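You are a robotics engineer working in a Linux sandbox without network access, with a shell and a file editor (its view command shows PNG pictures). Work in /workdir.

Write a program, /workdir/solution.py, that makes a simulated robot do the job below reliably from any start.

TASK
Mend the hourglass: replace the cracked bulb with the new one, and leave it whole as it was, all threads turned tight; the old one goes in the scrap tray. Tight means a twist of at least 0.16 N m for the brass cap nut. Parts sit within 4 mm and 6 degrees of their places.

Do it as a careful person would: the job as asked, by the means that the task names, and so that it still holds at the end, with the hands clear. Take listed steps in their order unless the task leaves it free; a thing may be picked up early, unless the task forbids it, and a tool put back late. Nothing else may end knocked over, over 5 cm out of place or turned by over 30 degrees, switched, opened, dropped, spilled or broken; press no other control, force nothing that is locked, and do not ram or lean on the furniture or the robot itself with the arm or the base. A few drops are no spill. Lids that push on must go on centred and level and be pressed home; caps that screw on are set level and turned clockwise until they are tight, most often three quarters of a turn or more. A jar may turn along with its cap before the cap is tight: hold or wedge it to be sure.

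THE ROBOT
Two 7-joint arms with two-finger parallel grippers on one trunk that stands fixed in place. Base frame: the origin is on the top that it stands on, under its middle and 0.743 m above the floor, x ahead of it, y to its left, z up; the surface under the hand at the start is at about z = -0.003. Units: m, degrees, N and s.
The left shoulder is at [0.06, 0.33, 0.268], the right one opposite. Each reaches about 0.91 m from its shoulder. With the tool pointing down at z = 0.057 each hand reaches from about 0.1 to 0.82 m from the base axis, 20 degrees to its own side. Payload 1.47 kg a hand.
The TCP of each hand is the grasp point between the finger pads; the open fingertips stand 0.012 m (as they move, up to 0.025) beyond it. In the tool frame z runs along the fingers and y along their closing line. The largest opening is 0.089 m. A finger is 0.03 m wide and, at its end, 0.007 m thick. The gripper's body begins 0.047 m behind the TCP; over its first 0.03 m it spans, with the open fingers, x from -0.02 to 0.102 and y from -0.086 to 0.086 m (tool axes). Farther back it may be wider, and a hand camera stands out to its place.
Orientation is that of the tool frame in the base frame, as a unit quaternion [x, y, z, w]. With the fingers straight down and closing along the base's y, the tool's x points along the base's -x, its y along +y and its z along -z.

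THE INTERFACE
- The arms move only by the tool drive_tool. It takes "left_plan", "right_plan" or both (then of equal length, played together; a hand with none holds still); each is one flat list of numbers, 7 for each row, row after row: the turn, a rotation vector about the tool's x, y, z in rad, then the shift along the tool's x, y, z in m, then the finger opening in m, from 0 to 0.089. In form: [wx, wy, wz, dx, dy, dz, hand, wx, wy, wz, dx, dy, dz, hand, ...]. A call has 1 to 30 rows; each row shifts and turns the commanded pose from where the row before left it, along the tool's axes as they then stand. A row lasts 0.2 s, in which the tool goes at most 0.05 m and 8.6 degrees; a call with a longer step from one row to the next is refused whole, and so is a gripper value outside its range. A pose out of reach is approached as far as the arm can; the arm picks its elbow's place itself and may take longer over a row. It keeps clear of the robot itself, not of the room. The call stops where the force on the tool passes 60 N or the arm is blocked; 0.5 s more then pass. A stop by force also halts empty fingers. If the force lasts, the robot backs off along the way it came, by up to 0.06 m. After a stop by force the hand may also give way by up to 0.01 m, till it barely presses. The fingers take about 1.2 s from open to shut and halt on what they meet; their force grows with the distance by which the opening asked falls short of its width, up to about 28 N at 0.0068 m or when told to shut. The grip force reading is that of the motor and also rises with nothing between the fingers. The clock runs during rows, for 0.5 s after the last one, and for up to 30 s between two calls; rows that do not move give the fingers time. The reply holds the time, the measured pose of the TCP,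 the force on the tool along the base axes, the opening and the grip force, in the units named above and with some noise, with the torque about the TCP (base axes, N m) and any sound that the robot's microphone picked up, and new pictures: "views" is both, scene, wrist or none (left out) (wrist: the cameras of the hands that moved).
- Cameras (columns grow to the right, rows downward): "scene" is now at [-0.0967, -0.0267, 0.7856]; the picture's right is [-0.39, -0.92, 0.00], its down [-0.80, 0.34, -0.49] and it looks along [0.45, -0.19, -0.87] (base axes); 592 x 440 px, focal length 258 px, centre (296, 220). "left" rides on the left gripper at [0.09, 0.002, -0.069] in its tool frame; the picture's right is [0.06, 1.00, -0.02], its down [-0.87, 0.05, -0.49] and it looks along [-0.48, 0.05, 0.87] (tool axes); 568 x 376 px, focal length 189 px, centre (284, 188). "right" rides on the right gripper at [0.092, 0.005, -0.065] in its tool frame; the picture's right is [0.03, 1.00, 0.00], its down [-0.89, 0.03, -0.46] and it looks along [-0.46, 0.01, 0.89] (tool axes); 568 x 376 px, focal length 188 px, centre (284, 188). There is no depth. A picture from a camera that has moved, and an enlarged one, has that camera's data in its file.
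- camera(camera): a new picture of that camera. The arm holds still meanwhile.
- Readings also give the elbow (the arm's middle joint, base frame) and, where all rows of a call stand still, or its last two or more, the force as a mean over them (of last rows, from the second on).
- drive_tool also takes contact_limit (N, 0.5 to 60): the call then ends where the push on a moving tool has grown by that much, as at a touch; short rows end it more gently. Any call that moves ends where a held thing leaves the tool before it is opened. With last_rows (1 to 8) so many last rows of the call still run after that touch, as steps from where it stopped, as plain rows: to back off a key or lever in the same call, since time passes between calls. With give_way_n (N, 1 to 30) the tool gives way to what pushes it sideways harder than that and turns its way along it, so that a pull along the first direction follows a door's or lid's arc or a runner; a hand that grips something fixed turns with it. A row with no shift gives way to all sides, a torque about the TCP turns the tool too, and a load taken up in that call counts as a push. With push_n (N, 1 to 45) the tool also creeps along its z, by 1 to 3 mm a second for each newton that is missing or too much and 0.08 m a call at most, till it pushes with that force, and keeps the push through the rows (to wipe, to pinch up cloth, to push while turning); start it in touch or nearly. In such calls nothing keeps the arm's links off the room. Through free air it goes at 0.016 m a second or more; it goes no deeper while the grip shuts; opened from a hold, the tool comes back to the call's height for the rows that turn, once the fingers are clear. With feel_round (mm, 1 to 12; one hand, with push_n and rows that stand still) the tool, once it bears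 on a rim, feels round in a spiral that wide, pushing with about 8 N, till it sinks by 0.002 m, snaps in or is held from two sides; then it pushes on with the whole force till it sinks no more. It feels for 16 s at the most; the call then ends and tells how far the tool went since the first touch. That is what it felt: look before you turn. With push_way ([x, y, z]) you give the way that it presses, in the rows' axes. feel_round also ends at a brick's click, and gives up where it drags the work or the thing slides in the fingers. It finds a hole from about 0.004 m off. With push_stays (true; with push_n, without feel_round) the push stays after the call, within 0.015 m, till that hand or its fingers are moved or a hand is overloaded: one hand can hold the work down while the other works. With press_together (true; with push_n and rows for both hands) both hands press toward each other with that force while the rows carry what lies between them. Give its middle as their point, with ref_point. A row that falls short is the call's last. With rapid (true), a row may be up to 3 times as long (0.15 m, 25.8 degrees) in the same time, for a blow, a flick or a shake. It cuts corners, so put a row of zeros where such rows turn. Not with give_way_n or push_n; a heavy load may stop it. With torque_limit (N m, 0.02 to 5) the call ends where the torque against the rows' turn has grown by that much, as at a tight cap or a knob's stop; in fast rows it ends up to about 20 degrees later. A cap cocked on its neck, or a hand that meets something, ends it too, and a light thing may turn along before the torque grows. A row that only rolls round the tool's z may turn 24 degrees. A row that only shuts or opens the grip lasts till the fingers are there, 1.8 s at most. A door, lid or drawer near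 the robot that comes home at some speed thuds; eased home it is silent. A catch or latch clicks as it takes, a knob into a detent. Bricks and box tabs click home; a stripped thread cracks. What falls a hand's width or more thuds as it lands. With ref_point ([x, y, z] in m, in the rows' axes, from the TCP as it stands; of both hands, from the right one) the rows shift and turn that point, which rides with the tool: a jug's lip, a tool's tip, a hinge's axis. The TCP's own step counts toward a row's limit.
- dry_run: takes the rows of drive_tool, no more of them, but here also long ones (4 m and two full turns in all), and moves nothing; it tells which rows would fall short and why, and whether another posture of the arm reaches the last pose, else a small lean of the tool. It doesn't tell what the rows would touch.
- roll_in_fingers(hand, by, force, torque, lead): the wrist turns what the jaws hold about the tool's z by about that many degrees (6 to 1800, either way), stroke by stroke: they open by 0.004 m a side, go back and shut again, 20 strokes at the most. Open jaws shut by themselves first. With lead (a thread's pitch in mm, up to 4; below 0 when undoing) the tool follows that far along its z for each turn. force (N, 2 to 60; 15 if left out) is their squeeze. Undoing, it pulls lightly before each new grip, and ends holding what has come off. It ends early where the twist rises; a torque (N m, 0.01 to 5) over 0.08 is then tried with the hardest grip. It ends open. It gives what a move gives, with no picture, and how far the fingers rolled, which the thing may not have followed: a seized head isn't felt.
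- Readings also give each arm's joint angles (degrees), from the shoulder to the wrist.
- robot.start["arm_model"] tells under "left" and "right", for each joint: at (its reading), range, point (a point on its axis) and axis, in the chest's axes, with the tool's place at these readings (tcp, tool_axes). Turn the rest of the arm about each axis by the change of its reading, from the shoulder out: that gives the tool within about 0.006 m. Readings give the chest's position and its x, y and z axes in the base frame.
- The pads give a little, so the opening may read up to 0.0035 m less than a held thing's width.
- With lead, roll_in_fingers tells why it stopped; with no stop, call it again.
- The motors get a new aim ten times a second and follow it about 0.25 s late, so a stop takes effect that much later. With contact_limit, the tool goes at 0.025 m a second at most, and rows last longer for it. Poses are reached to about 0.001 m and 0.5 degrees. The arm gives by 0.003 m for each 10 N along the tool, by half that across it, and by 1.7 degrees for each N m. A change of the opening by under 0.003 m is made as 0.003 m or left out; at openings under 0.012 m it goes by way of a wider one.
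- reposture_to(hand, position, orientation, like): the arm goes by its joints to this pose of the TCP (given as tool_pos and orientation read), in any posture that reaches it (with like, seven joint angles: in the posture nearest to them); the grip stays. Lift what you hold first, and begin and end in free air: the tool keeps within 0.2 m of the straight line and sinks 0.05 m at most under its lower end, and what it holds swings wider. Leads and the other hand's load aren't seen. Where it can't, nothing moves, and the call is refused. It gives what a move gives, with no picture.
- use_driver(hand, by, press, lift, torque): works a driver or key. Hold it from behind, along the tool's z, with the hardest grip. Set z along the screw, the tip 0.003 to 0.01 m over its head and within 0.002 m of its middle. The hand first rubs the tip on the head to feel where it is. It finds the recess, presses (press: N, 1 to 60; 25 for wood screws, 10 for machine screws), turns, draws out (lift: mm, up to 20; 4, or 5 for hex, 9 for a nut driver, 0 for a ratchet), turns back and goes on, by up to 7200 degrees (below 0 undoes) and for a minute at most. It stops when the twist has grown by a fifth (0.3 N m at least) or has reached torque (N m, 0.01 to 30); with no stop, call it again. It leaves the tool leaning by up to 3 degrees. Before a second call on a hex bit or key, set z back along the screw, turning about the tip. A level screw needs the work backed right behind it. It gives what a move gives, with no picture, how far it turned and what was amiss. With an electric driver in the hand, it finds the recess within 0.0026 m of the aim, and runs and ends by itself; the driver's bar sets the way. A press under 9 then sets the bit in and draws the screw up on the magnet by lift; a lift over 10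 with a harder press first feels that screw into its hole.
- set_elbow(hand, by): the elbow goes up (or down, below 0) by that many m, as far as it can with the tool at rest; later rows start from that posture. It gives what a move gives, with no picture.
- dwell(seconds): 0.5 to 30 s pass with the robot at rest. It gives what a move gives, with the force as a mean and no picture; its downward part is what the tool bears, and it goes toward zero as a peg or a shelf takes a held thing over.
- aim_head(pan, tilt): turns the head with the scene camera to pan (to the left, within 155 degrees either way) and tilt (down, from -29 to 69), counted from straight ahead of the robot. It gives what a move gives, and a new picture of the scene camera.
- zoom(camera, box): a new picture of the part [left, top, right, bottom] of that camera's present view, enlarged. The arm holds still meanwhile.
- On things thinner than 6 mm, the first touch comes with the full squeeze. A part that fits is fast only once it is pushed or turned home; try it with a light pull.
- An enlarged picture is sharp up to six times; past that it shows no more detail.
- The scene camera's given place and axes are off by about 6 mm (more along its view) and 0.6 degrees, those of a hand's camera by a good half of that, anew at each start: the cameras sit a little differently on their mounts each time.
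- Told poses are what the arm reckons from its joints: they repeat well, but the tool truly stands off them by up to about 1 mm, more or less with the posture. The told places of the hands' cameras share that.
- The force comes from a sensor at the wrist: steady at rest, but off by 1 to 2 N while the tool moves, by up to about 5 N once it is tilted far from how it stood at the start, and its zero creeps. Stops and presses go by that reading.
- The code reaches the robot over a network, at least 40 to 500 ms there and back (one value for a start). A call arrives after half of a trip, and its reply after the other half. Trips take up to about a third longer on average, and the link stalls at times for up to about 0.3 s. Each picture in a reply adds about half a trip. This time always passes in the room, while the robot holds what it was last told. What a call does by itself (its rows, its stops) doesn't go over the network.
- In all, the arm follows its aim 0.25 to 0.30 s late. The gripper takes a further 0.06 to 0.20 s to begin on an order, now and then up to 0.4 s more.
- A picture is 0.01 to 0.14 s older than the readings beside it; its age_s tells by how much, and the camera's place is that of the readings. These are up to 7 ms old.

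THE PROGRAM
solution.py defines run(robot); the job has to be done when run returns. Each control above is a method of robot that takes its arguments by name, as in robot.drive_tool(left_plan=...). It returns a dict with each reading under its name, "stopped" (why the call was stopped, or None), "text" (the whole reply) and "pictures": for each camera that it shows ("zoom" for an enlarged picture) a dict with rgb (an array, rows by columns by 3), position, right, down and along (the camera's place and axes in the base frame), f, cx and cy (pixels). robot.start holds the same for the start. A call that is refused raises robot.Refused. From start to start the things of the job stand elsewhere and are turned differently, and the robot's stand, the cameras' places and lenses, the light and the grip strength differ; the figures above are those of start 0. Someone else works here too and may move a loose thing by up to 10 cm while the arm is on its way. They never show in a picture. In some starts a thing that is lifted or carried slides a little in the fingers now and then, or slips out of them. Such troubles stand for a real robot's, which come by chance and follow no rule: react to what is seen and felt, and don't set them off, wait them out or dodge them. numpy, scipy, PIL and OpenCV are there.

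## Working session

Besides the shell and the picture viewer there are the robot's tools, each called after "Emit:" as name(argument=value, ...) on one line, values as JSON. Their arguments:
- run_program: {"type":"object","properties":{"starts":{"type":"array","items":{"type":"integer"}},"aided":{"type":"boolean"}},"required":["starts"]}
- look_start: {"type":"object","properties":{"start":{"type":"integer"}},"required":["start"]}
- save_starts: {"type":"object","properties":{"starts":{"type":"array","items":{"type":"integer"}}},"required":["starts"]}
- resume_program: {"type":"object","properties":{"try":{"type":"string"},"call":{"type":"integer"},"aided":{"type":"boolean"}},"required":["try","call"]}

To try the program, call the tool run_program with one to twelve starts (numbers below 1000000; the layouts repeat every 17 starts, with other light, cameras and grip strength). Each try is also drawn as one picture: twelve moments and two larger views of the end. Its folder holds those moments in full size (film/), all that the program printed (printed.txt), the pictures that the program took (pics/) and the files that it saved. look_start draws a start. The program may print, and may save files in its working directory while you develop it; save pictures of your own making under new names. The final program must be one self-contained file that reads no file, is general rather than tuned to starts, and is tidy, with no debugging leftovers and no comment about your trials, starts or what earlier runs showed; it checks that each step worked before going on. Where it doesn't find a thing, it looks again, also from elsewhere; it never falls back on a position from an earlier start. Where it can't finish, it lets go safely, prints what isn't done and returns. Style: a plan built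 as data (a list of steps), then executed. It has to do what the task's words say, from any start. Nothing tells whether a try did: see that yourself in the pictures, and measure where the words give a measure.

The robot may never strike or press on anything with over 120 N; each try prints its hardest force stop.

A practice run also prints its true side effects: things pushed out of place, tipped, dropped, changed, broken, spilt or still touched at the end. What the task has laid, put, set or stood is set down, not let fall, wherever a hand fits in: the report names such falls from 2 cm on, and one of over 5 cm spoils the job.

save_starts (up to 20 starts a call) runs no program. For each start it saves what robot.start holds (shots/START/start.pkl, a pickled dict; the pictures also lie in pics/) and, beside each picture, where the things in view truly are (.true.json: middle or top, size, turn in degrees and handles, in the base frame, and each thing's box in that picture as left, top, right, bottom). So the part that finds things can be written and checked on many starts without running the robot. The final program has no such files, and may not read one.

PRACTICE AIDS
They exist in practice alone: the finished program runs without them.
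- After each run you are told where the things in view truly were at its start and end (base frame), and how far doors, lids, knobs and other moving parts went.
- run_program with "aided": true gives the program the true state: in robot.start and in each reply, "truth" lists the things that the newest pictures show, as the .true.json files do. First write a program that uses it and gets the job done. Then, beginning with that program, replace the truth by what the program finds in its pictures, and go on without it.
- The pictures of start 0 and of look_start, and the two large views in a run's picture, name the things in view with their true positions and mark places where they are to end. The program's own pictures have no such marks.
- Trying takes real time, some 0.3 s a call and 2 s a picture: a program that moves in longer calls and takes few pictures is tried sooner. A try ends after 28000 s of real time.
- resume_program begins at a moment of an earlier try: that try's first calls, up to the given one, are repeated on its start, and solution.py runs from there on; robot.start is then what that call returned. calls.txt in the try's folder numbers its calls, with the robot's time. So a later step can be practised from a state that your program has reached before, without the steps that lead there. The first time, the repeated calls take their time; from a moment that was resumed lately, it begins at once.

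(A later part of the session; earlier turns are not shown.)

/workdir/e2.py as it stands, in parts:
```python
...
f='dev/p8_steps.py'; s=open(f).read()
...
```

Emit:
run_program(starts=[150,151,152,153,154,155,156,157,158,159,160,163])

```text
start 150: the program ran to its end; ended at 1480 s after 660 calls; force stops 0; side effects: none; picture: runs/038_start150/film.png
truly, at the start (base frame, m): hourglass stand middle [0.316, 0.166, 0.079], turned -58.0 degrees; new bulb middle [0.336, 0.278, 0.059], turned -79.0 degrees; walnut top plate middle [0.316, 0.166, 0.161], turned -58.0 degrees; brass cap nut middle [0.358, 0.192, 0.165], turned -58.0 degrees; brass cap nut middle [0.273, 0.189, 0.165], turned -58.0 degrees; brass cap nut middle [0.318, 0.117, 0.165], turned -58.0 degrees; cracked bulb middle [0.316, 0.166, 0.078], turned -58.0 degrees; leaflet middle [0.581, 0.314, 0.123], turned -78.0 degrees; scrap tray middle [0.204, 0.521, 0.011], turned -100.0 degrees
truly, at the end (base frame, m): hourglass stand middle [0.316, 0.167, 0.079], turned -57.0 degrees; new bulb middle [0.317, 0.167, 0.078], turned -158.0 degrees; walnut top plate middle [0.317, 0.166, 0.161], turned -57.0 degrees; brass cap nut middle [0.358, 0.193, 0.165], turned -24.0 degrees; brass cap nut middle [0.273, 0.189, 0.165], turned 58.0 degrees; brass cap nut middle [0.319, 0.118, 0.165], turned 14.0 degrees; cracked bulb middle [0.202, 0.518, 0.063], turned 142.0 degrees; scrap top [0.204, 0.521, -0.001], turned -100.0 degrees; leaflet middle [0.581, 0.314, 0.123], turned -78.0 degrees
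The hourglass is mended.

start 151: the program ran to its end; ended at 259 s after 115 calls; force stops 0; side effects: none; picture: runs/038_start151/film.png
truly, at the start (base frame, m): hourglass stand middle [0.213, -0.026, 0.09], turned -77.0 degrees; new bulb middle [0.145, 0.095, 0.067], turned -67.0 degrees; walnut top plate middle [0.213, -0.026, 0.182], turned -77.0 degrees; brass cap nut middle [0.267, -0.014, 0.186], turned -77.0 degrees; brass cap nut middle [0.176, 0.015, 0.186], turned -77.0 degrees; brass cap nut middle [0.197, -0.079, 0.186], turned -77.0 degrees; cracked bulb middle [0.213, -0.026, 0.089], turned -77.0 degrees; scrap top [0.249, 0.442, -0.001], turned -88.0 degrees; leaflet middle [0.528, 0.279, 0.129], turned -95.0 degrees
truly, at the end (base frame, m): hourglass stand middle [0.213, -0.026, 0.09], turned -77.0 degrees; new bulb middle [0.145, 0.095, 0.067], turned -67.0 degrees; walnut top plate middle [0.213, -0.026, 0.182], turned -77.0 degrees; brass cap nut middle [0.267, -0.014, 0.186], turned -77.0 degrees; brass cap nut middle [0.176, 0.015, 0.186], turned -77.0 degrees; brass cap nut middle [0.197, -0.079, 0.186], turned -77.0 degrees; cracked bulb middle [0.213, -0.026, 0.089], turned -77.0 degrees; scrap top [0.249, 0.442, -0.001], turned -88.0 degrees; leaflet middle [0.528, 0.279, 0.129], turned -95.0 degrees; cork rest middle [0.238, 0.256, 0.004], turned -75.0 degrees; scrap tray middle [0.249, 0.442, 0.012], turned -88.0 degrees
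Could not look over the table, because the new bulb is nowhere to be seen.
Not done: look over the table; choose the working arm; measure the hourglass; make room to work; loosen the first cap nut; loosen the second cap nut; loosen the third cap nut; let go of the stand; take off the first cap nut; take off the second cap nut; take off the third cap nut; take off the top plate; take off the cork collar; put the cracked bulb in the scrap tray; see that the cracked bulb stays in the tray; put in the new bulb; put on the cork collar; put on the top plate; put on the first cap nut; put on the second cap nut; put on the third cap nut; hold the stand; screw down the first cap nut; screw down the second cap nut; screw down the third cap nut; tighten the first cap nut; tighten the second cap nut; tighten the third cap nut; let go of the stand; put the hourglass back in its place; take the hands away.

start 152: the program ran to its end; ended at 924 s after 395 calls; force stops 0; side effects: none; picture: runs/038_start152/film.png
truly, at the start (base frame, m): hourglass stand middle [0.235, -0.276, 0.076], turned -119.0 degrees; new bulb middle [0.41, -0.196, 0.056], turned 150.0 degrees; walnut top plate middle [0.235, -0.276, 0.158], turned -119.0 degrees; brass cap nut middle [0.279, -0.3, 0.162], turned -119.0 degrees; brass cap nut middle [0.235, -0.226, 0.162], turned -119.0 degrees; brass cap nut middle [0.193, -0.301, 0.162], turned -119.0 degrees; cracked bulb middle [0.235, -0.276, 0.075], turned -119.0 degrees; scrap top [0.293, 0.162, -0.005], turned -108.0 degrees; leaflet middle [0.527, 0.125, 0.118], turned -101.0 degrees; cork rest middle [0.264, 0.001, -0.001], turned -107.0 degrees; scrap tray middle [0.293, 0.162, 0.008], turned -108.0 degrees
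truly, at the end (base frame, m): hourglass stand middle [0.272, -0.207, 0.076], turned -117.0 degrees; new bulb middle [0.41, -0.202, 0.056], turned 153.0 degrees; cork collar middle [0.272, -0.207, 0.137], turned -117.0 degrees; walnut top plate middle [0.392, -0.105, 0.007], turned -23.0 degrees; brass cap nut middle [0.184, -0.075, -0.001], turned -8.0 degrees; brass cap nut middle [0.351, 0.346, -0.001], turned 173.0 degrees; brass cap nut middle [0.321, 0.419, -0.001], turned 114.0 degrees; cracked bulb middle [0.272, -0.207, 0.075], turned -117.0 degrees; scrap top [0.293, 0.162, -0.005], turned -108.0 degrees; leaflet middle [0.538, 0.134, 0.118], turned -98.0 degrees
Could not take off the top plate, because the top plate slipped out of the fingers.
Not done: take off the top plate; take off the cork collar; put the cracked bulb in the scrap tray; see that the cracked bulb stays in the tray; put in the new bulb; put on the cork collar; put on the top plate; put on the first cap nut; put on the second cap nut; put on the third cap nut; hold the stand; screw down the first cap nut; screw down the second cap nut; screw down the third cap nut; tighten the first cap nut; tighten the second cap nut; tighten the third cap nut; let go of the stand; put the hourglass back in its place; take the hands away.

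start 153: the program ran to its end; ended at 754 s after 374 calls; force stops 0; side effects: none; picture: runs/038_start153/film.png
truly, at the start (base frame, m): hourglass stand middle [0.311, -0.408, 0.088], turned -111.0 degrees; new bulb middle [0.336, -0.179, 0.066], turned 14.0 degrees; walnut top plate middle [0.311, -0.408, 0.176], turned -111.0 degrees; brass cap nut middle [0.361, -0.427, 0.18], turned -111.0 degrees; brass cap nut middle [0.303, -0.355, 0.18], turned -111.0 degrees; brass cap nut middle [0.27, -0.441, 0.18], turned -111.0 degrees; cracked bulb middle [0.311, -0.408, 0.087], turned -111.0 degrees; scrap top [0.243, 0.127, 0.001], turned -71.0 degrees; cork rest middle [0.252, -0.048, 0.005], turned -81.0 degrees; leaflet middle [0.573, -0.045, 0.124], turned -68.0 degrees; scrap tray middle [0.243, 0.127, 0.013], turned -71.0 degrees
truly, at the end (base frame, m): hourglass stand middle [0.306, -0.412, 0.088], turned -109.0 degrees; new bulb middle [0.457, -0.165, 0.022], turned -79.0 degrees; cork collar middle [0.305, -0.601, 0.002], turned -158.0 degrees; walnut top plate middle [0.471, -0.361, 0.013], turned -95.0 degrees; brass cap nut middle [0.426, -0.527, 0.005], turned 85.0 degrees; brass cap nut middle [0.379, -0.586, 0.005], turned -13.0 degrees; brass cap nut middle [0.216, -0.586, 0.005], turned 81.0 degrees; cracked bulb middle [0.252, 0.146, 0.07], turned -81.0 degrees; scrap top [0.243, 0.127, 0.001], turned -71.0 degrees; drilled log middle [0.221, 0.803, 0.03], turned -84.0 degrees; cane bundle middle [0.136, 0.793, 0.029], turned -84.0 degrees
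Could not put in the new bulb, because the hand does not get at the new bulb.
Not done: put in the new bulb; put on the cork collar; put on the top plate; put on the first cap nut; put on the second cap nut; put on the third cap nut; hold the stand; screw down the first cap nut; screw down the second cap nut; screw down the third cap nut; tighten the first cap nut; tighten the second cap nut; tighten the third cap nut; let go of the stand; put the hourglass back in its place; take the hands away.

start 154: the program ran to its end; ended at 962 s after 390 calls; force stops 0; side effects: none; picture: runs/038_start154/film.png
truly, at the start (base frame, m): hourglass stand middle [0.237, -0.2, 0.078], turned -133.0 degrees; new bulb middle [0.378, -0.035, 0.058], turned -2.0 degrees; walnut top plate middle [0.237, -0.2, 0.158], turned -133.0 degrees; brass cap nut middle [0.272, -0.233, 0.162], turned -133.0 degrees; brass cap nut middle [0.248, -0.153, 0.162], turned -133.0 degrees; brass cap nut middle [0.191, -0.214, 0.162], turned -133.0 degrees; cracked bulb middle [0.237, -0.2, 0.077], turned -133.0 degrees; scrap top [0.288, 0.203, -0.001], turned -109.0 degrees; leaflet middle [0.566, -0.065, 0.12], turned -106.0 degrees; cork rest middle [0.3, -0.032, 0.003], turned -90.0 degrees; aloe plant middle [0.607, -0.551, 0.143], turned -94.0 degrees; scrap tray middle [0.288, 0.203, 0.01], turned -109.0 degrees
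truly, at the end (base frame, m): hourglass stand middle [0.279, -0.201, 0.078], turned -131.0 degrees; new bulb middle [0.409, -0.105, 0.018], turned 4.0 degrees; cork collar middle [0.425, 0.15, 0.0], turned 152.0 degrees; walnut top plate middle [0.486, 0.285, 0.01], turned -69.0 degrees; brass cap nut middle [0.215, 0.03, 0.003], turned 27.0 degrees; brass cap nut middle [0.395, 0.077, 0.003], turned -152.0 degrees; brass cap nut middle [0.186, -0.06, 0.003], turned 103.0 degrees; cracked bulb middle [0.287, 0.207, 0.062], turned -59.0 degrees; scrap top [0.288, 0.203, -0.001], turned -109.0 degrees; aloe plant middle [0.607, -0.551, 0.143], turned -94.0 degrees; scrap tray middle [0.288, 0.203, 0.01], turned -109.0 degrees
Could not put in the new bulb, because the hand does not get at the new bulb.
Not done: put in the new bulb; put on the cork collar; put on the top plate; put on the first cap nut; put on the second cap nut; put on the third cap nut; hold the stand; screw down the first cap nut; screw down the second cap nut; screw down the third cap nut; tighten the first cap nut; tighten the second cap nut; tighten the third cap nut; let go of the stand; put the hourglass back in its place; take the hands away.

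start 155: the program ran to its end; ended at 1669 s after 753 calls; force stops 0; side effects: none; picture: runs/038_start155/film.png
truly, at the start (base frame, m): hourglass stand middle [0.323, -0.112, 0.086], turned -99.0 degrees; new bulb middle [0.167, 0.083, 0.064], turned -36.0 degrees; walnut top plate middle [0.323, -0.112, 0.176], turned -99.0 degrees; brass cap nut middle [0.376, -0.121, 0.18], turned -99.0 degrees; brass cap nut middle [0.303, -0.062, 0.18], turned -99.0 degrees; brass cap nut middle [0.289, -0.155, 0.18], turned -99.0 degrees; cracked bulb middle [0.323, -0.112, 0.085], turned -99.0 degrees; scrap top [0.303, 0.28, -0.003], turned -91.0 degrees; leaflet middle [0.605, 0.085, 0.122], turned -106.0 degrees; cork rest middle [0.333, 0.101, 0.002], turned -52.0 degrees
truly, at the end (base frame, m): hourglass stand middle [0.322, -0.114, 0.086], turned -99.0 degrees; new bulb middle [0.322, -0.114, 0.085], turned -35.0 degrees; cork collar middle [0.323, -0.114, 0.153], turned 8.0 degrees; walnut top plate middle [0.323, -0.114, 0.176], turned -99.0 degrees; brass cap nut middle [0.376, -0.122, 0.18], turned -51.0 degrees; brass cap nut middle [0.303, -0.063, 0.18], turned 117.0 degrees; brass cap nut middle [0.288, -0.156, 0.18], turned -44.0 degrees; cracked bulb middle [0.31, 0.29, 0.068], turned -45.0 degrees; scrap top [0.303, 0.28, -0.003], turned -91.0 degrees; aloe plant middle [0.627, -0.45, 0.141], turned -93.0 degrees; scrap tray middle [0.303, 0.28, 0.009], turned -91.0 degrees
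The hourglass is mended.

start 156: the program ran to its end; ended at 1318 s after 689 calls; force stops 0; side effects: none; picture: runs/038_start156/film.png
truly, at the start (base frame, m): hourglass stand middle [0.332, -0.125, 0.089], turned -64.0 degrees; new bulb middle [0.234, 0.064, 0.066], turned -127.0 degrees; walnut top plate middle [0.332, -0.125, 0.182], turned -64.0 degrees; brass cap nut middle [0.383, -0.1, 0.187], turned -64.0 degrees; brass cap nut middle [0.286, -0.093, 0.187], turned -64.0 degrees; brass cap nut middle [0.328, -0.181, 0.187], turned -64.0 degrees; cracked bulb middle [0.332, -0.125, 0.088], turned -64.0 degrees; scrap top [0.269, 0.446, -0.003], turned -91.0 degrees; leaflet middle [0.578, 0.214, 0.117], turned -94.0 degrees
truly, at the end (base frame, m): hourglass stand middle [0.331, -0.124, 0.089], turned -64.0 degrees; new bulb middle [0.331, -0.123, 0.088], turned -128.0 degrees; cork collar middle [0.332, -0.123, 0.159], turned -64.0 degrees; walnut top plate middle [0.331, -0.123, 0.182], turned -64.0 degrees; brass cap nut middle [0.382, -0.099, 0.187], turned -78.0 degrees; brass cap nut middle [0.285, -0.092, 0.187], turned 29.0 degrees; brass cap nut middle [0.327, -0.18, 0.187], turned 32.0 degrees; cracked bulb middle [0.275, 0.446, 0.071], turned -2.0 degrees; scrap top [0.269, 0.446, -0.003], turned -91.0 degrees; leaflet middle [0.578, 0.214, 0.117], turned -94.0 degrees; cork rest middle [0.253, 0.259, 0.002], turned -71.0 degrees; scrap tray middle [0.269, 0.446, 0.01], turned -91.0 degrees
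The hourglass is mended.

start 157: the program ran to its end; ended at 1604 s after 871 calls; force stops 0; side effects: none; picture: runs/038_start157/film.png
truly, at the start (base frame, m): 
truly, at the end (base frame, m): 
The hourglass is mended.

start 158: the program ran to its end; ended at 1581 s after 795 calls; force stops 0; side effects: none; picture: runs/038_start158/film.png
truly, at the start (base frame, m): hourglass stand middle [0.227, -0.201, 0.083], turned -92.0 degrees; new bulb middle [0.264, -0.041, 0.062], turned -114.0 degrees; walnut top plate middle [0.227, -0.201, 0.17], turned -92.0 degrees; brass cap nut middle [0.279, -0.202, 0.174], turned -92.0 degrees; brass cap nut middle [0.202, -0.155, 0.174], turned -92.0 degrees; brass cap nut middle [0.199, -0.245, 0.174], turned -92.0 degrees; cracked bulb middle [0.227, -0.201, 0.082], turned -92.0 degrees; scrap top [0.314, 0.29, -0.003], turned -109.0 degrees; aloe plant middle [0.599, -0.476, 0.141], turned -97.0 degrees; cork rest middle [0.319, 0.092, 0.001], turned -102.0 degrees; leaflet middle [0.6, 0.013, 0.125], turned -93.0 degrees
truly, at the end (base frame, m): hourglass stand middle [0.227, -0.201, 0.083], turned -92.0 degrees; new bulb middle [0.228, -0.201, 0.082], turned 118.0 degrees; cork collar middle [0.228, -0.201, 0.148], turned -91.0 degrees; walnut top plate middle [0.228, -0.201, 0.17], turned -92.0 degrees; brass cap nut middle [0.279, -0.203, 0.174], turned -126.0 degrees; brass cap nut middle [0.202, -0.155, 0.174], turned 122.0 degrees; brass cap nut middle [0.199, -0.246, 0.174], turned 131.0 degrees; cracked bulb middle [0.311, 0.29, 0.065], turned -39.0 degrees; scrap top [0.314, 0.29, -0.003], turned -109.0 degrees; aloe plant middle [0.599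, -0.476, 0.141], turned -97.0 degrees; scrap tray middle [0.314, 0.29, 0.009], turned -109.0 degrees
The hourglass is mended.

start 159: the program ran to its end; ended at 1581 s after 721 calls; force stops 0; side effects: none; picture: runs/038_start159/film.png
truly, at the start (base frame, m): hourglass stand middle [0.162, 0.108, 0.081], turned -69.0 degrees; new bulb middle [0.328, 0.286, 0.06], turned 122.0 degrees; walnut top plate middle [0.162, 0.108, 0.169], turned -69.0 degrees; brass cap nut middle [0.211, 0.127, 0.173], turned -69.0 degrees; brass cap nut middle [0.12, 0.141, 0.173], turned -69.0 degrees; brass cap nut middle [0.154, 0.056, 0.173], turned -69.0 degrees; cracked bulb middle [0.162, 0.108, 0.08], turned -69.0 degrees; scrap top [0.28, 0.475, -0.005], turned -90.0 degrees; leaflet middle [0.482, 0.275, 0.119], turned -93.0 degrees; scrap tray middle [0.28, 0.475, 0.007], turned -90.0 degrees
truly, at the end (base frame, m): hourglass stand middle [0.159, 0.106, 0.081], turned -69.0 degrees; new bulb middle [0.159, 0.106, 0.08], turned -130.0 degrees; walnut top plate middle [0.159, 0.107, 0.169], turned -69.0 degrees; brass cap nut middle [0.208, 0.126, 0.173], turned 135.0 degrees; brass cap nut middle [0.118, 0.14, 0.173], turned -156.0 degrees; brass cap nut middle [0.151, 0.054, 0.173], turned 139.0 degrees; cracked bulb middle [0.285, 0.482, 0.064], turned 3.0 degrees; scrap top [0.28, 0.475, -0.005], turned -90.0 degrees; leaflet middle [0.482, 0.275, 0.119], turned -93.0 degrees; cork rest middle [0.313, 0.204, -0.001], turned -88.0 degrees; aloe plant middle [0.597, -0.257, 0.139], turned -95.0 degrees
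The hourglass is mended.

start 160: the program ran to its end; ended at 1347 s after 679 calls; force stops 0; side effects: none; picture: runs/038_start160/film.png
truly, at the start (base frame, m): hourglass stand middle [0.288, 0.044, 0.083], turned -69.0 degrees; new bulb middle [0.358, 0.288, 0.062], turned 169.0 degrees; walnut top plate middle [0.288, 0.044, 0.172], turned -69.0 degrees; brass cap nut middle [0.338, 0.063, 0.177], turned -69.0 degrees; brass cap nut middle [0.247, 0.078, 0.177], turned -69.0 degrees; brass cap nut middle [0.28, -0.008, 0.177], turned -69.0 degrees; cracked bulb middle [0.288, 0.044, 0.083], turned -69.0 degrees; scrap top [0.238, 0.472, -0.003], turned -85.0 degrees; leaflet middle [0.535, 0.27, 0.121], turned -86.0 degrees; cork rest middle [0.247, 0.248, 0.001], turned 89.0 degrees
truly, at the end (base frame, m): hourglass stand middle [0.289, 0.044, 0.083], turned -68.0 degrees; new bulb middle [0.289, 0.044, 0.083], turned -70.0 degrees; walnut top plate middle [0.289, 0.044, 0.172], turned -69.0 degrees; brass cap nut middle [0.338, 0.064, 0.177], turned 155.0 degrees; brass cap nut middle [0.247, 0.077, 0.177], turned -141.0 degrees; brass cap nut middle [0.281, -0.009, 0.177], turned -87.0 degrees; cracked bulb middle [0.238, 0.47, 0.066], turned 5.0 degrees; scrap top [0.238, 0.472, -0.003], turned -85.0 degrees; leaflet middle [0.535, 0.27, 0.121], turned -86.0 degrees; cork rest middle [0.247, 0.248, 0.001], turned 89.0 degrees; aloe plant middle [0.602, -0.261, 0.14], turned -91.0 degrees
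The hourglass is mended.

start 163: the program ran to its end; ended at 1565 s after 900 calls; force stops 0; side effects: none; picture: runs/038_start163/film.png
truly, at the start (base frame, m): hourglass stand middle [0.321, -0.139, 0.09], turned -66.0 degrees; new bulb middle [0.258, 0.085, 0.068], turned 100.0 degrees; walnut top plate middle [0.321, -0.139, 0.182], turned -66.0 degrees; brass cap nut middle [0.371, -0.117, 0.187], turned -66.0 degrees; brass cap nut middle [0.276, -0.107, 0.187], turned -66.0 degrees; brass cap nut middle [0.315, -0.194, 0.187], turned -66.0 degrees; cracked bulb middle [0.321, -0.139, 0.089], turned -66.0 degrees; scrap top [0.297, 0.377, 0.0], turned -80.0 degrees; leaflet middle [0.519, 0.193, 0.133], turned -90.0 degrees; cork rest middle [0.31, 0.176, 0.004], turned -116.0 degrees
truly, at the end (base frame, m): hourglass stand middle [0.322, -0.14, 0.09], turned -67.0 degrees; new bulb middle [0.321, -0.141, 0.089], turned 116.0 degrees; walnut top plate middle [0.322, -0.14, 0.182], turned -67.0 degrees; brass cap nut middle [0.373, -0.118, 0.187], turned 170.0 degrees; brass cap nut middle [0.278, -0.107, 0.187], turned -16.0 degrees; brass cap nut middle [0.315, -0.195, 0.187], turned -2.0 degrees; cracked bulb middle [0.298, 0.373, 0.072], turned -4.0 degrees; scrap top [0.297, 0.377, 0.0], turned -80.0 degrees; leaflet middle [0.519, 0.193, 0.133], turned -90.0 degrees; scrap tray middle [0.297, 0.377, 0.012], turned -80.0 degrees
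The hourglass is mended.
```

```bash
cd /workdir; ls runs/038_start151 runs/038_start151/pics | head -30; head -c 1500 runs/038_start152/calls.txt; echo; ls runs/038_start152/pics | wc -l
```

```text
runs/038_start151:
calls.txt
film
film.png
pics
printed.txt
solution.py

runs/038_start151/pics:
000_left.json
000_left.png
000_right.json
000_right.png
000_scene.json
000_scene.png
001_left.json
001_left.png
002_right.json
002_right.png
006_scene.json
006_scene.png
007_right.json
007_right.png
008_left.json
008_left.png
011_right.json
011_right.png
014_left.json
014_left.png
019_right.json
1 0.2 s camera
2 0.7 s camera
3 2.2 s drive_tool
4 6.0 s reposture_to
5 7.3 s drive_tool
6 11.2 s reposture_to
7 12.7 s aim_head
8 13.2 s camera
9 13.7 s camera
10 21.9 s reposture_to
11 27.5 s drive_tool
12 27.9 s camera
13 29.9 s reposture_to
14 31.8 s drive_tool
15 32.1 s camera
16 34.5 s drive_tool
17 34.9 s zoom
18 37.3 s drive_tool
19 37.6 s zoom
20 40.1 s drive_tool
21 40.5 s zoom
22 42.7 s drive_tool
23 45.2 s reposture_to
24 48.0 s drive_tool
25 48.3 s zoom
26 53.4 s drive_tool
27 55.1 s drive_tool
28 58.5 s drive_tool
29 59.9 s drive_tool
30 61.4 s drive_tool
31 62.9 s drive_tool
32 66.0 s drive_tool
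33 69.9 s drive_tool
34 71.3 s drive_tool
35 72.7 s drive_tool
36 75.0 s drive_tool
37 79.5 s drive_tool
38 79.9 s camera
39 83.0 s drive_tool
40 83.4 s camera
41 86.1 s drive_tool
42 86.4 s zoom
43 89.7 s drive_tool
44 90.0 s zoom
45 95.6 s drive_tool
46 96.0 s zoom
47 98.5 s drive_tool
48 100.3 s drive_tool
49 103.3 s drive_tool
50 106.4 s drive_tool
51 109.5 s drive_tool
52 112.0 s drive_tool
53 113.5 s drive_tool
54 115.9 s drive_tool
55 116.2 s zoom
56 119.4 s drive_tool
57 119.9 s zoom
58 125.0 s drive_tool
59 125.3 s zoom
60 128.1 s drive_tool
61 129.2 s drive_tool
62 129.6 s zoom
63 132.4 s drive_tool
64 134.5 s drive_tool
65 136.3 s drive_tool
66 137.7 s drive_tool
67 140.4 s drive_tool
68 140.8 s zoom
69 144.2 s drive_tool
70 144.5 s zoom
71 149.2 s drive_tool
72 149.6 s zoom
73 152.3 s drive_tool
74 152.7 s zoom
75 155.4 s drive_tool
76 157.7 s drive_tool
77 
200
```

View /workdir/runs/038_start152/film.png

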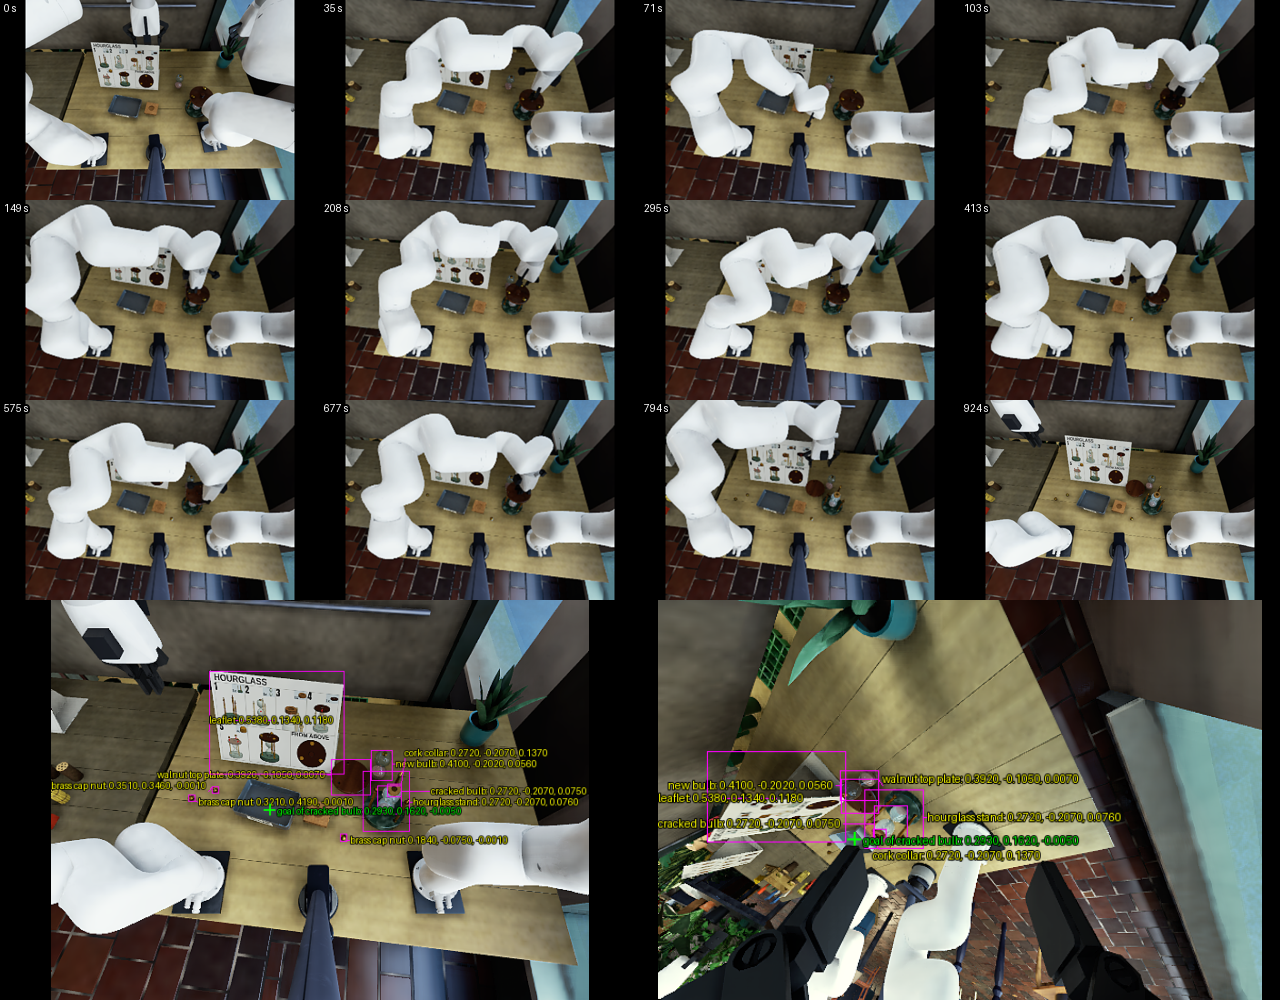

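View /workdir/runs/038_start153/film.png

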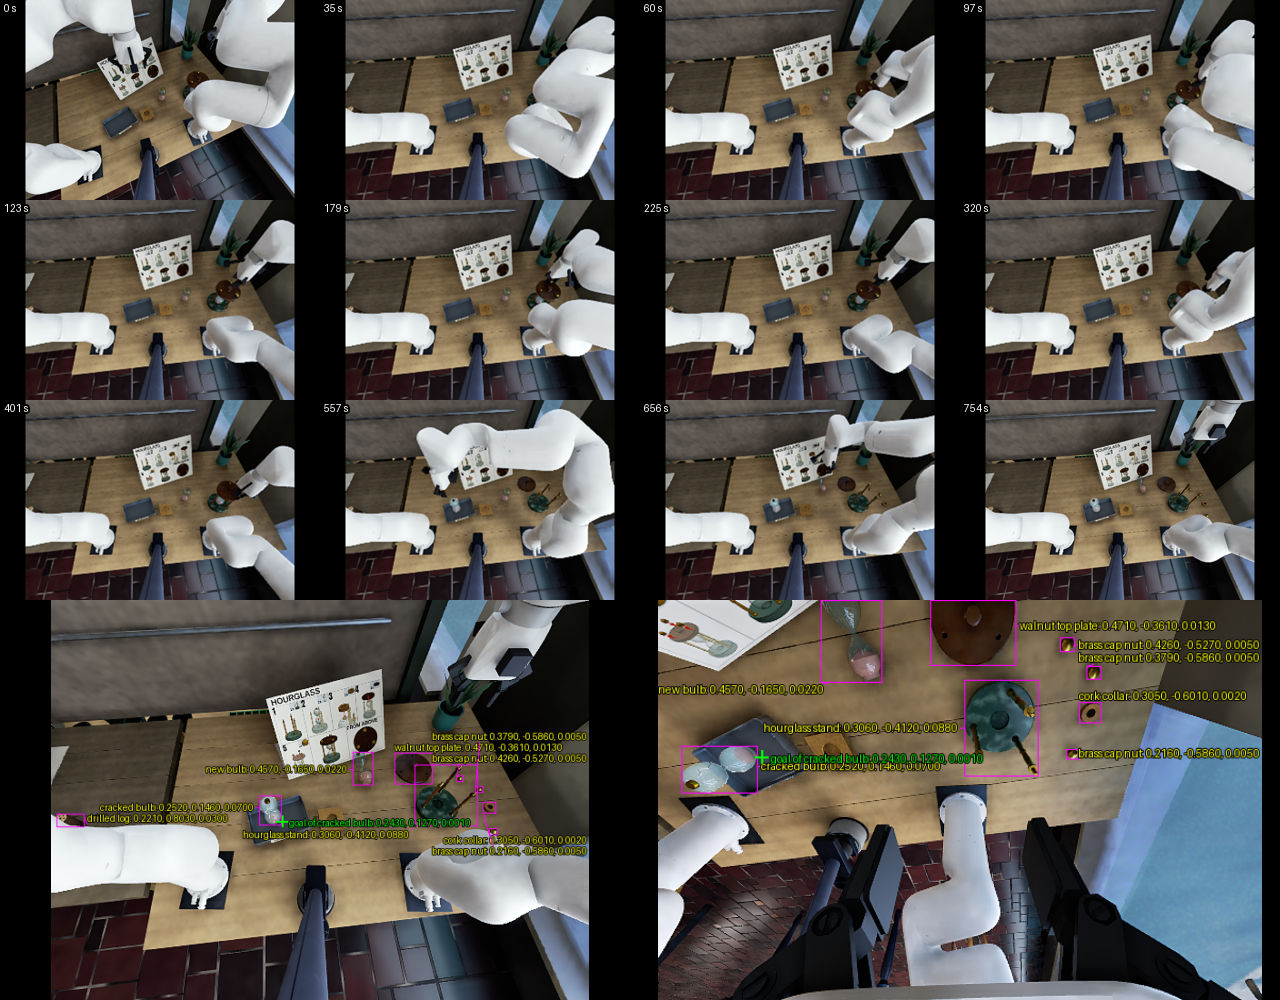

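View /workdir/runs/038_start154/film.png

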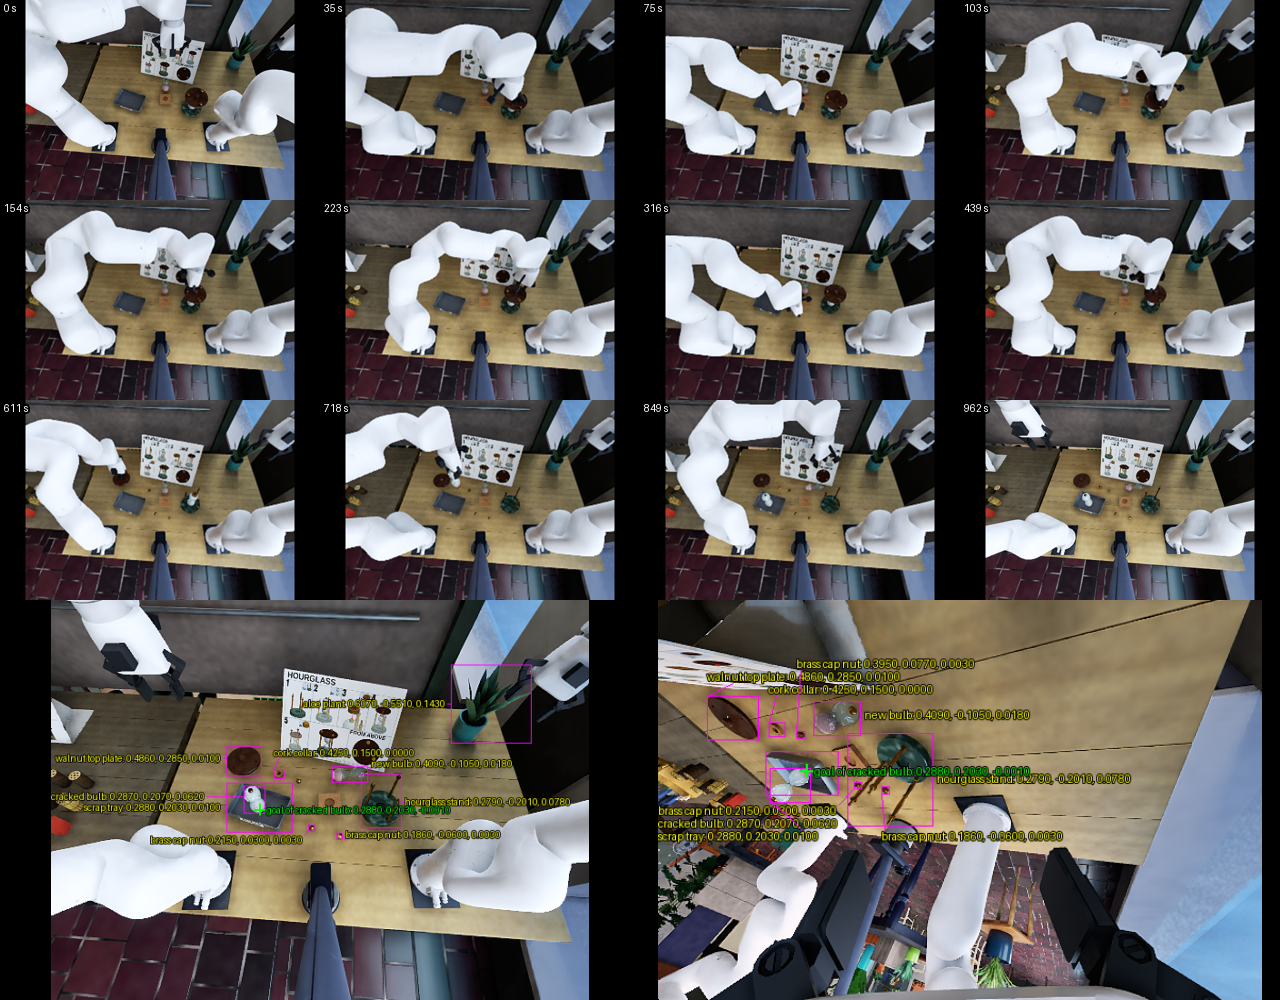

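```bash
cd /workdir && cat > pm.py <<'E'
"""pm.py RUN FROM TO [cols] -> v/p.png montage of the program's own pictures"""
import sys,glob,cv2,numpy as np
fs=sorted(glob.glob(f'runs/{sys.argv[1]}/pics/*.png'))
fs=[f for f in fs if int(sys.argv[2])<=int(f.split('/')[-1].split('_')[0])<=int(sys.argv[3])]
c=int(sys.argv[4]) if len(sys.argv)>4 else 5; w=1500//c; h=w*2//3
ims=[cv2.putText(cv2.resize(cv2.imread(f),(w,h),interpolation=cv2.INTER_AREA),f.split('/')[-1][:-4],(3,14),0,.5,(0,255,255),1) for f in fs]
ims+=[np.zeros((h,w,3),np.uint8)]*(-len(ims)%c)
cv2.imwrite('v/p.png',np.vstack([np.hstack(ims[i:i+c]) for i in range(0,len(ims),c)]))
E
for s in 151 152 153 154; do echo $s; ls runs/038_start$s/pics/*.png | sed 's/.*pics.//; s/.png//' | tail -32 | tr '\n' ' '; echo; done; tail -95 runs/038_start152/calls.txt | sed 's/drive_tool/d/; s/ s / /' | tr '\n' ';'
```

```text
151
034_left 037_right 042_left 045_right 052_scene 053_left 054_right 057_left 060_right 064_left 067_right 074_scene 075_left 076_right 078_left 082_right 086_left 089_right 096_scene 097_left 098_right 100_left 104_right 108_left 111_right 118_scene 119_left 120_right 122_left 125_right 129_left 133_right 
152
329_zoom 333_zoom 340_left 342_left 344_zoom 346_zoom 350_zoom 352_zoom 363_left 365_left 367_zoom 369_zoom 371_zoom 374_zoom 385_left 387_left 389_zoom 392_zoom 394_zoom 396_zoom 406_left 408_left 410_zoom 413_zoom 415_zoom 417_zoom 427_left 429_left 432_zoom 434_zoom 436_zoom 438_zoom 
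153
338_zoom 342_zoom 344_zoom 349_right 352_right 354_zoom 356_zoom 359_zoom 366_right 368_right 371_zoom 373_zoom 375_zoom 377_zoom 380_zoom 382_zoom 385_right 387_right 389_zoom 391_zoom 394_right 397_right 399_zoom 403_zoom 406_right 408_right 410_zoom 412_zoom 416_right 418_right 420_zoom 422_zoom 
154
356_left 358_zoom 360_zoom 362_zoom 367_zoom 370_left 372_left 374_zoom 376_zoom 378_zoom 387_left 390_left 392_zoom 394_zoom 398_left 400_left 402_zoom 404_zoom 410_left 412_left 414_zoom 416_zoom 420_left 422_left 425_zoom 427_zoom 429_zoom 431_zoom 434_left 436_left 439_zoom 441_zoom 
301 704.2 d;302 704.6 zoom;303 708.5 d;304 708.9 zoom;305 712.9 d;306 713.9 d;307 720.8 d;308 724.7 d;309 726.6 d;310 729.6 d;311 731.2 d;312 733.5 d;313 736.4 d;314 736.8 camera;315 739.8 d;316 740.2 camera;317 743.3 d;318 743.6 zoom;319 747.1 d;320 747.5 zoom;321 749.7 d;322 750.1 zoom;323 754.0 d;324 754.4 zoom;325 758.3 d;326 759.4 d;327 760.5 d;328 767.5 d;329 771.4 d;330 773.4 d;331 776.4 d;332 778.2 d;333 780.3 d;334 783.2 d;335 783.6 camera;336 786.5 d;337 786.8 camera;338 789.9 d;339 790.2 zoom;340 793.8 d;341 794.2 zoom;342 796.3 d;343 796.6 zoom;344 800.6 d;345 801.1 zoom;346 805.2 d;347 806.4 d;348 813.3 d;349 817.2 d;350 819.1 d;351 822.0 d;352 823.7 d;353 825.8 d;354 828.7 d;355 829.1 camera;356 831.9 d;357 832.3 camera;358 835.4 d;359 835.7 zoom;360 839.3 d;361 839.6 zoom;362 841.8 d;363 842.1 zoom;364 846.0 d;365 846.4 zoom;366 850.4 d;367 851.5 d;368 858.4 d;369 862.3 d;370 864.2 d;371 867.2 d;372 868.9 d;373 871.1 d;374 874.0 d;375 874.4 camera;376 877.3 d;377 877.8 camera;378 881.0 d;379 881.3 zoom;380 884.8 d;381 885.1 zoom;382 887.3 d;383 887.6 zoom;384 891.5 d;385 891.9 zoom;386 895.8 d;387 896.9 d;388 898.0 d;389 904.9 d;390 908.5 d;391 910.4 d;392 913.3 d;393 915.6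 d;394 918.5 d;395 923.6 d;
```

```bash
cd /workdir && python pm.py 038_start152 270 352 6 && cp v/p.png v/p1.png && python pm.py 038_start153 345 391 6 && cp v/p.png v/p2.png && python pm.py 038_start154 340 394 6 && python -c "
import cv2,numpy as np
cv2.imwrite('v/p.png',np.vstack([cv2.imread('v/p2.png'),cv2.imread('v/p.png')]))"
```

```text
(no output)
```

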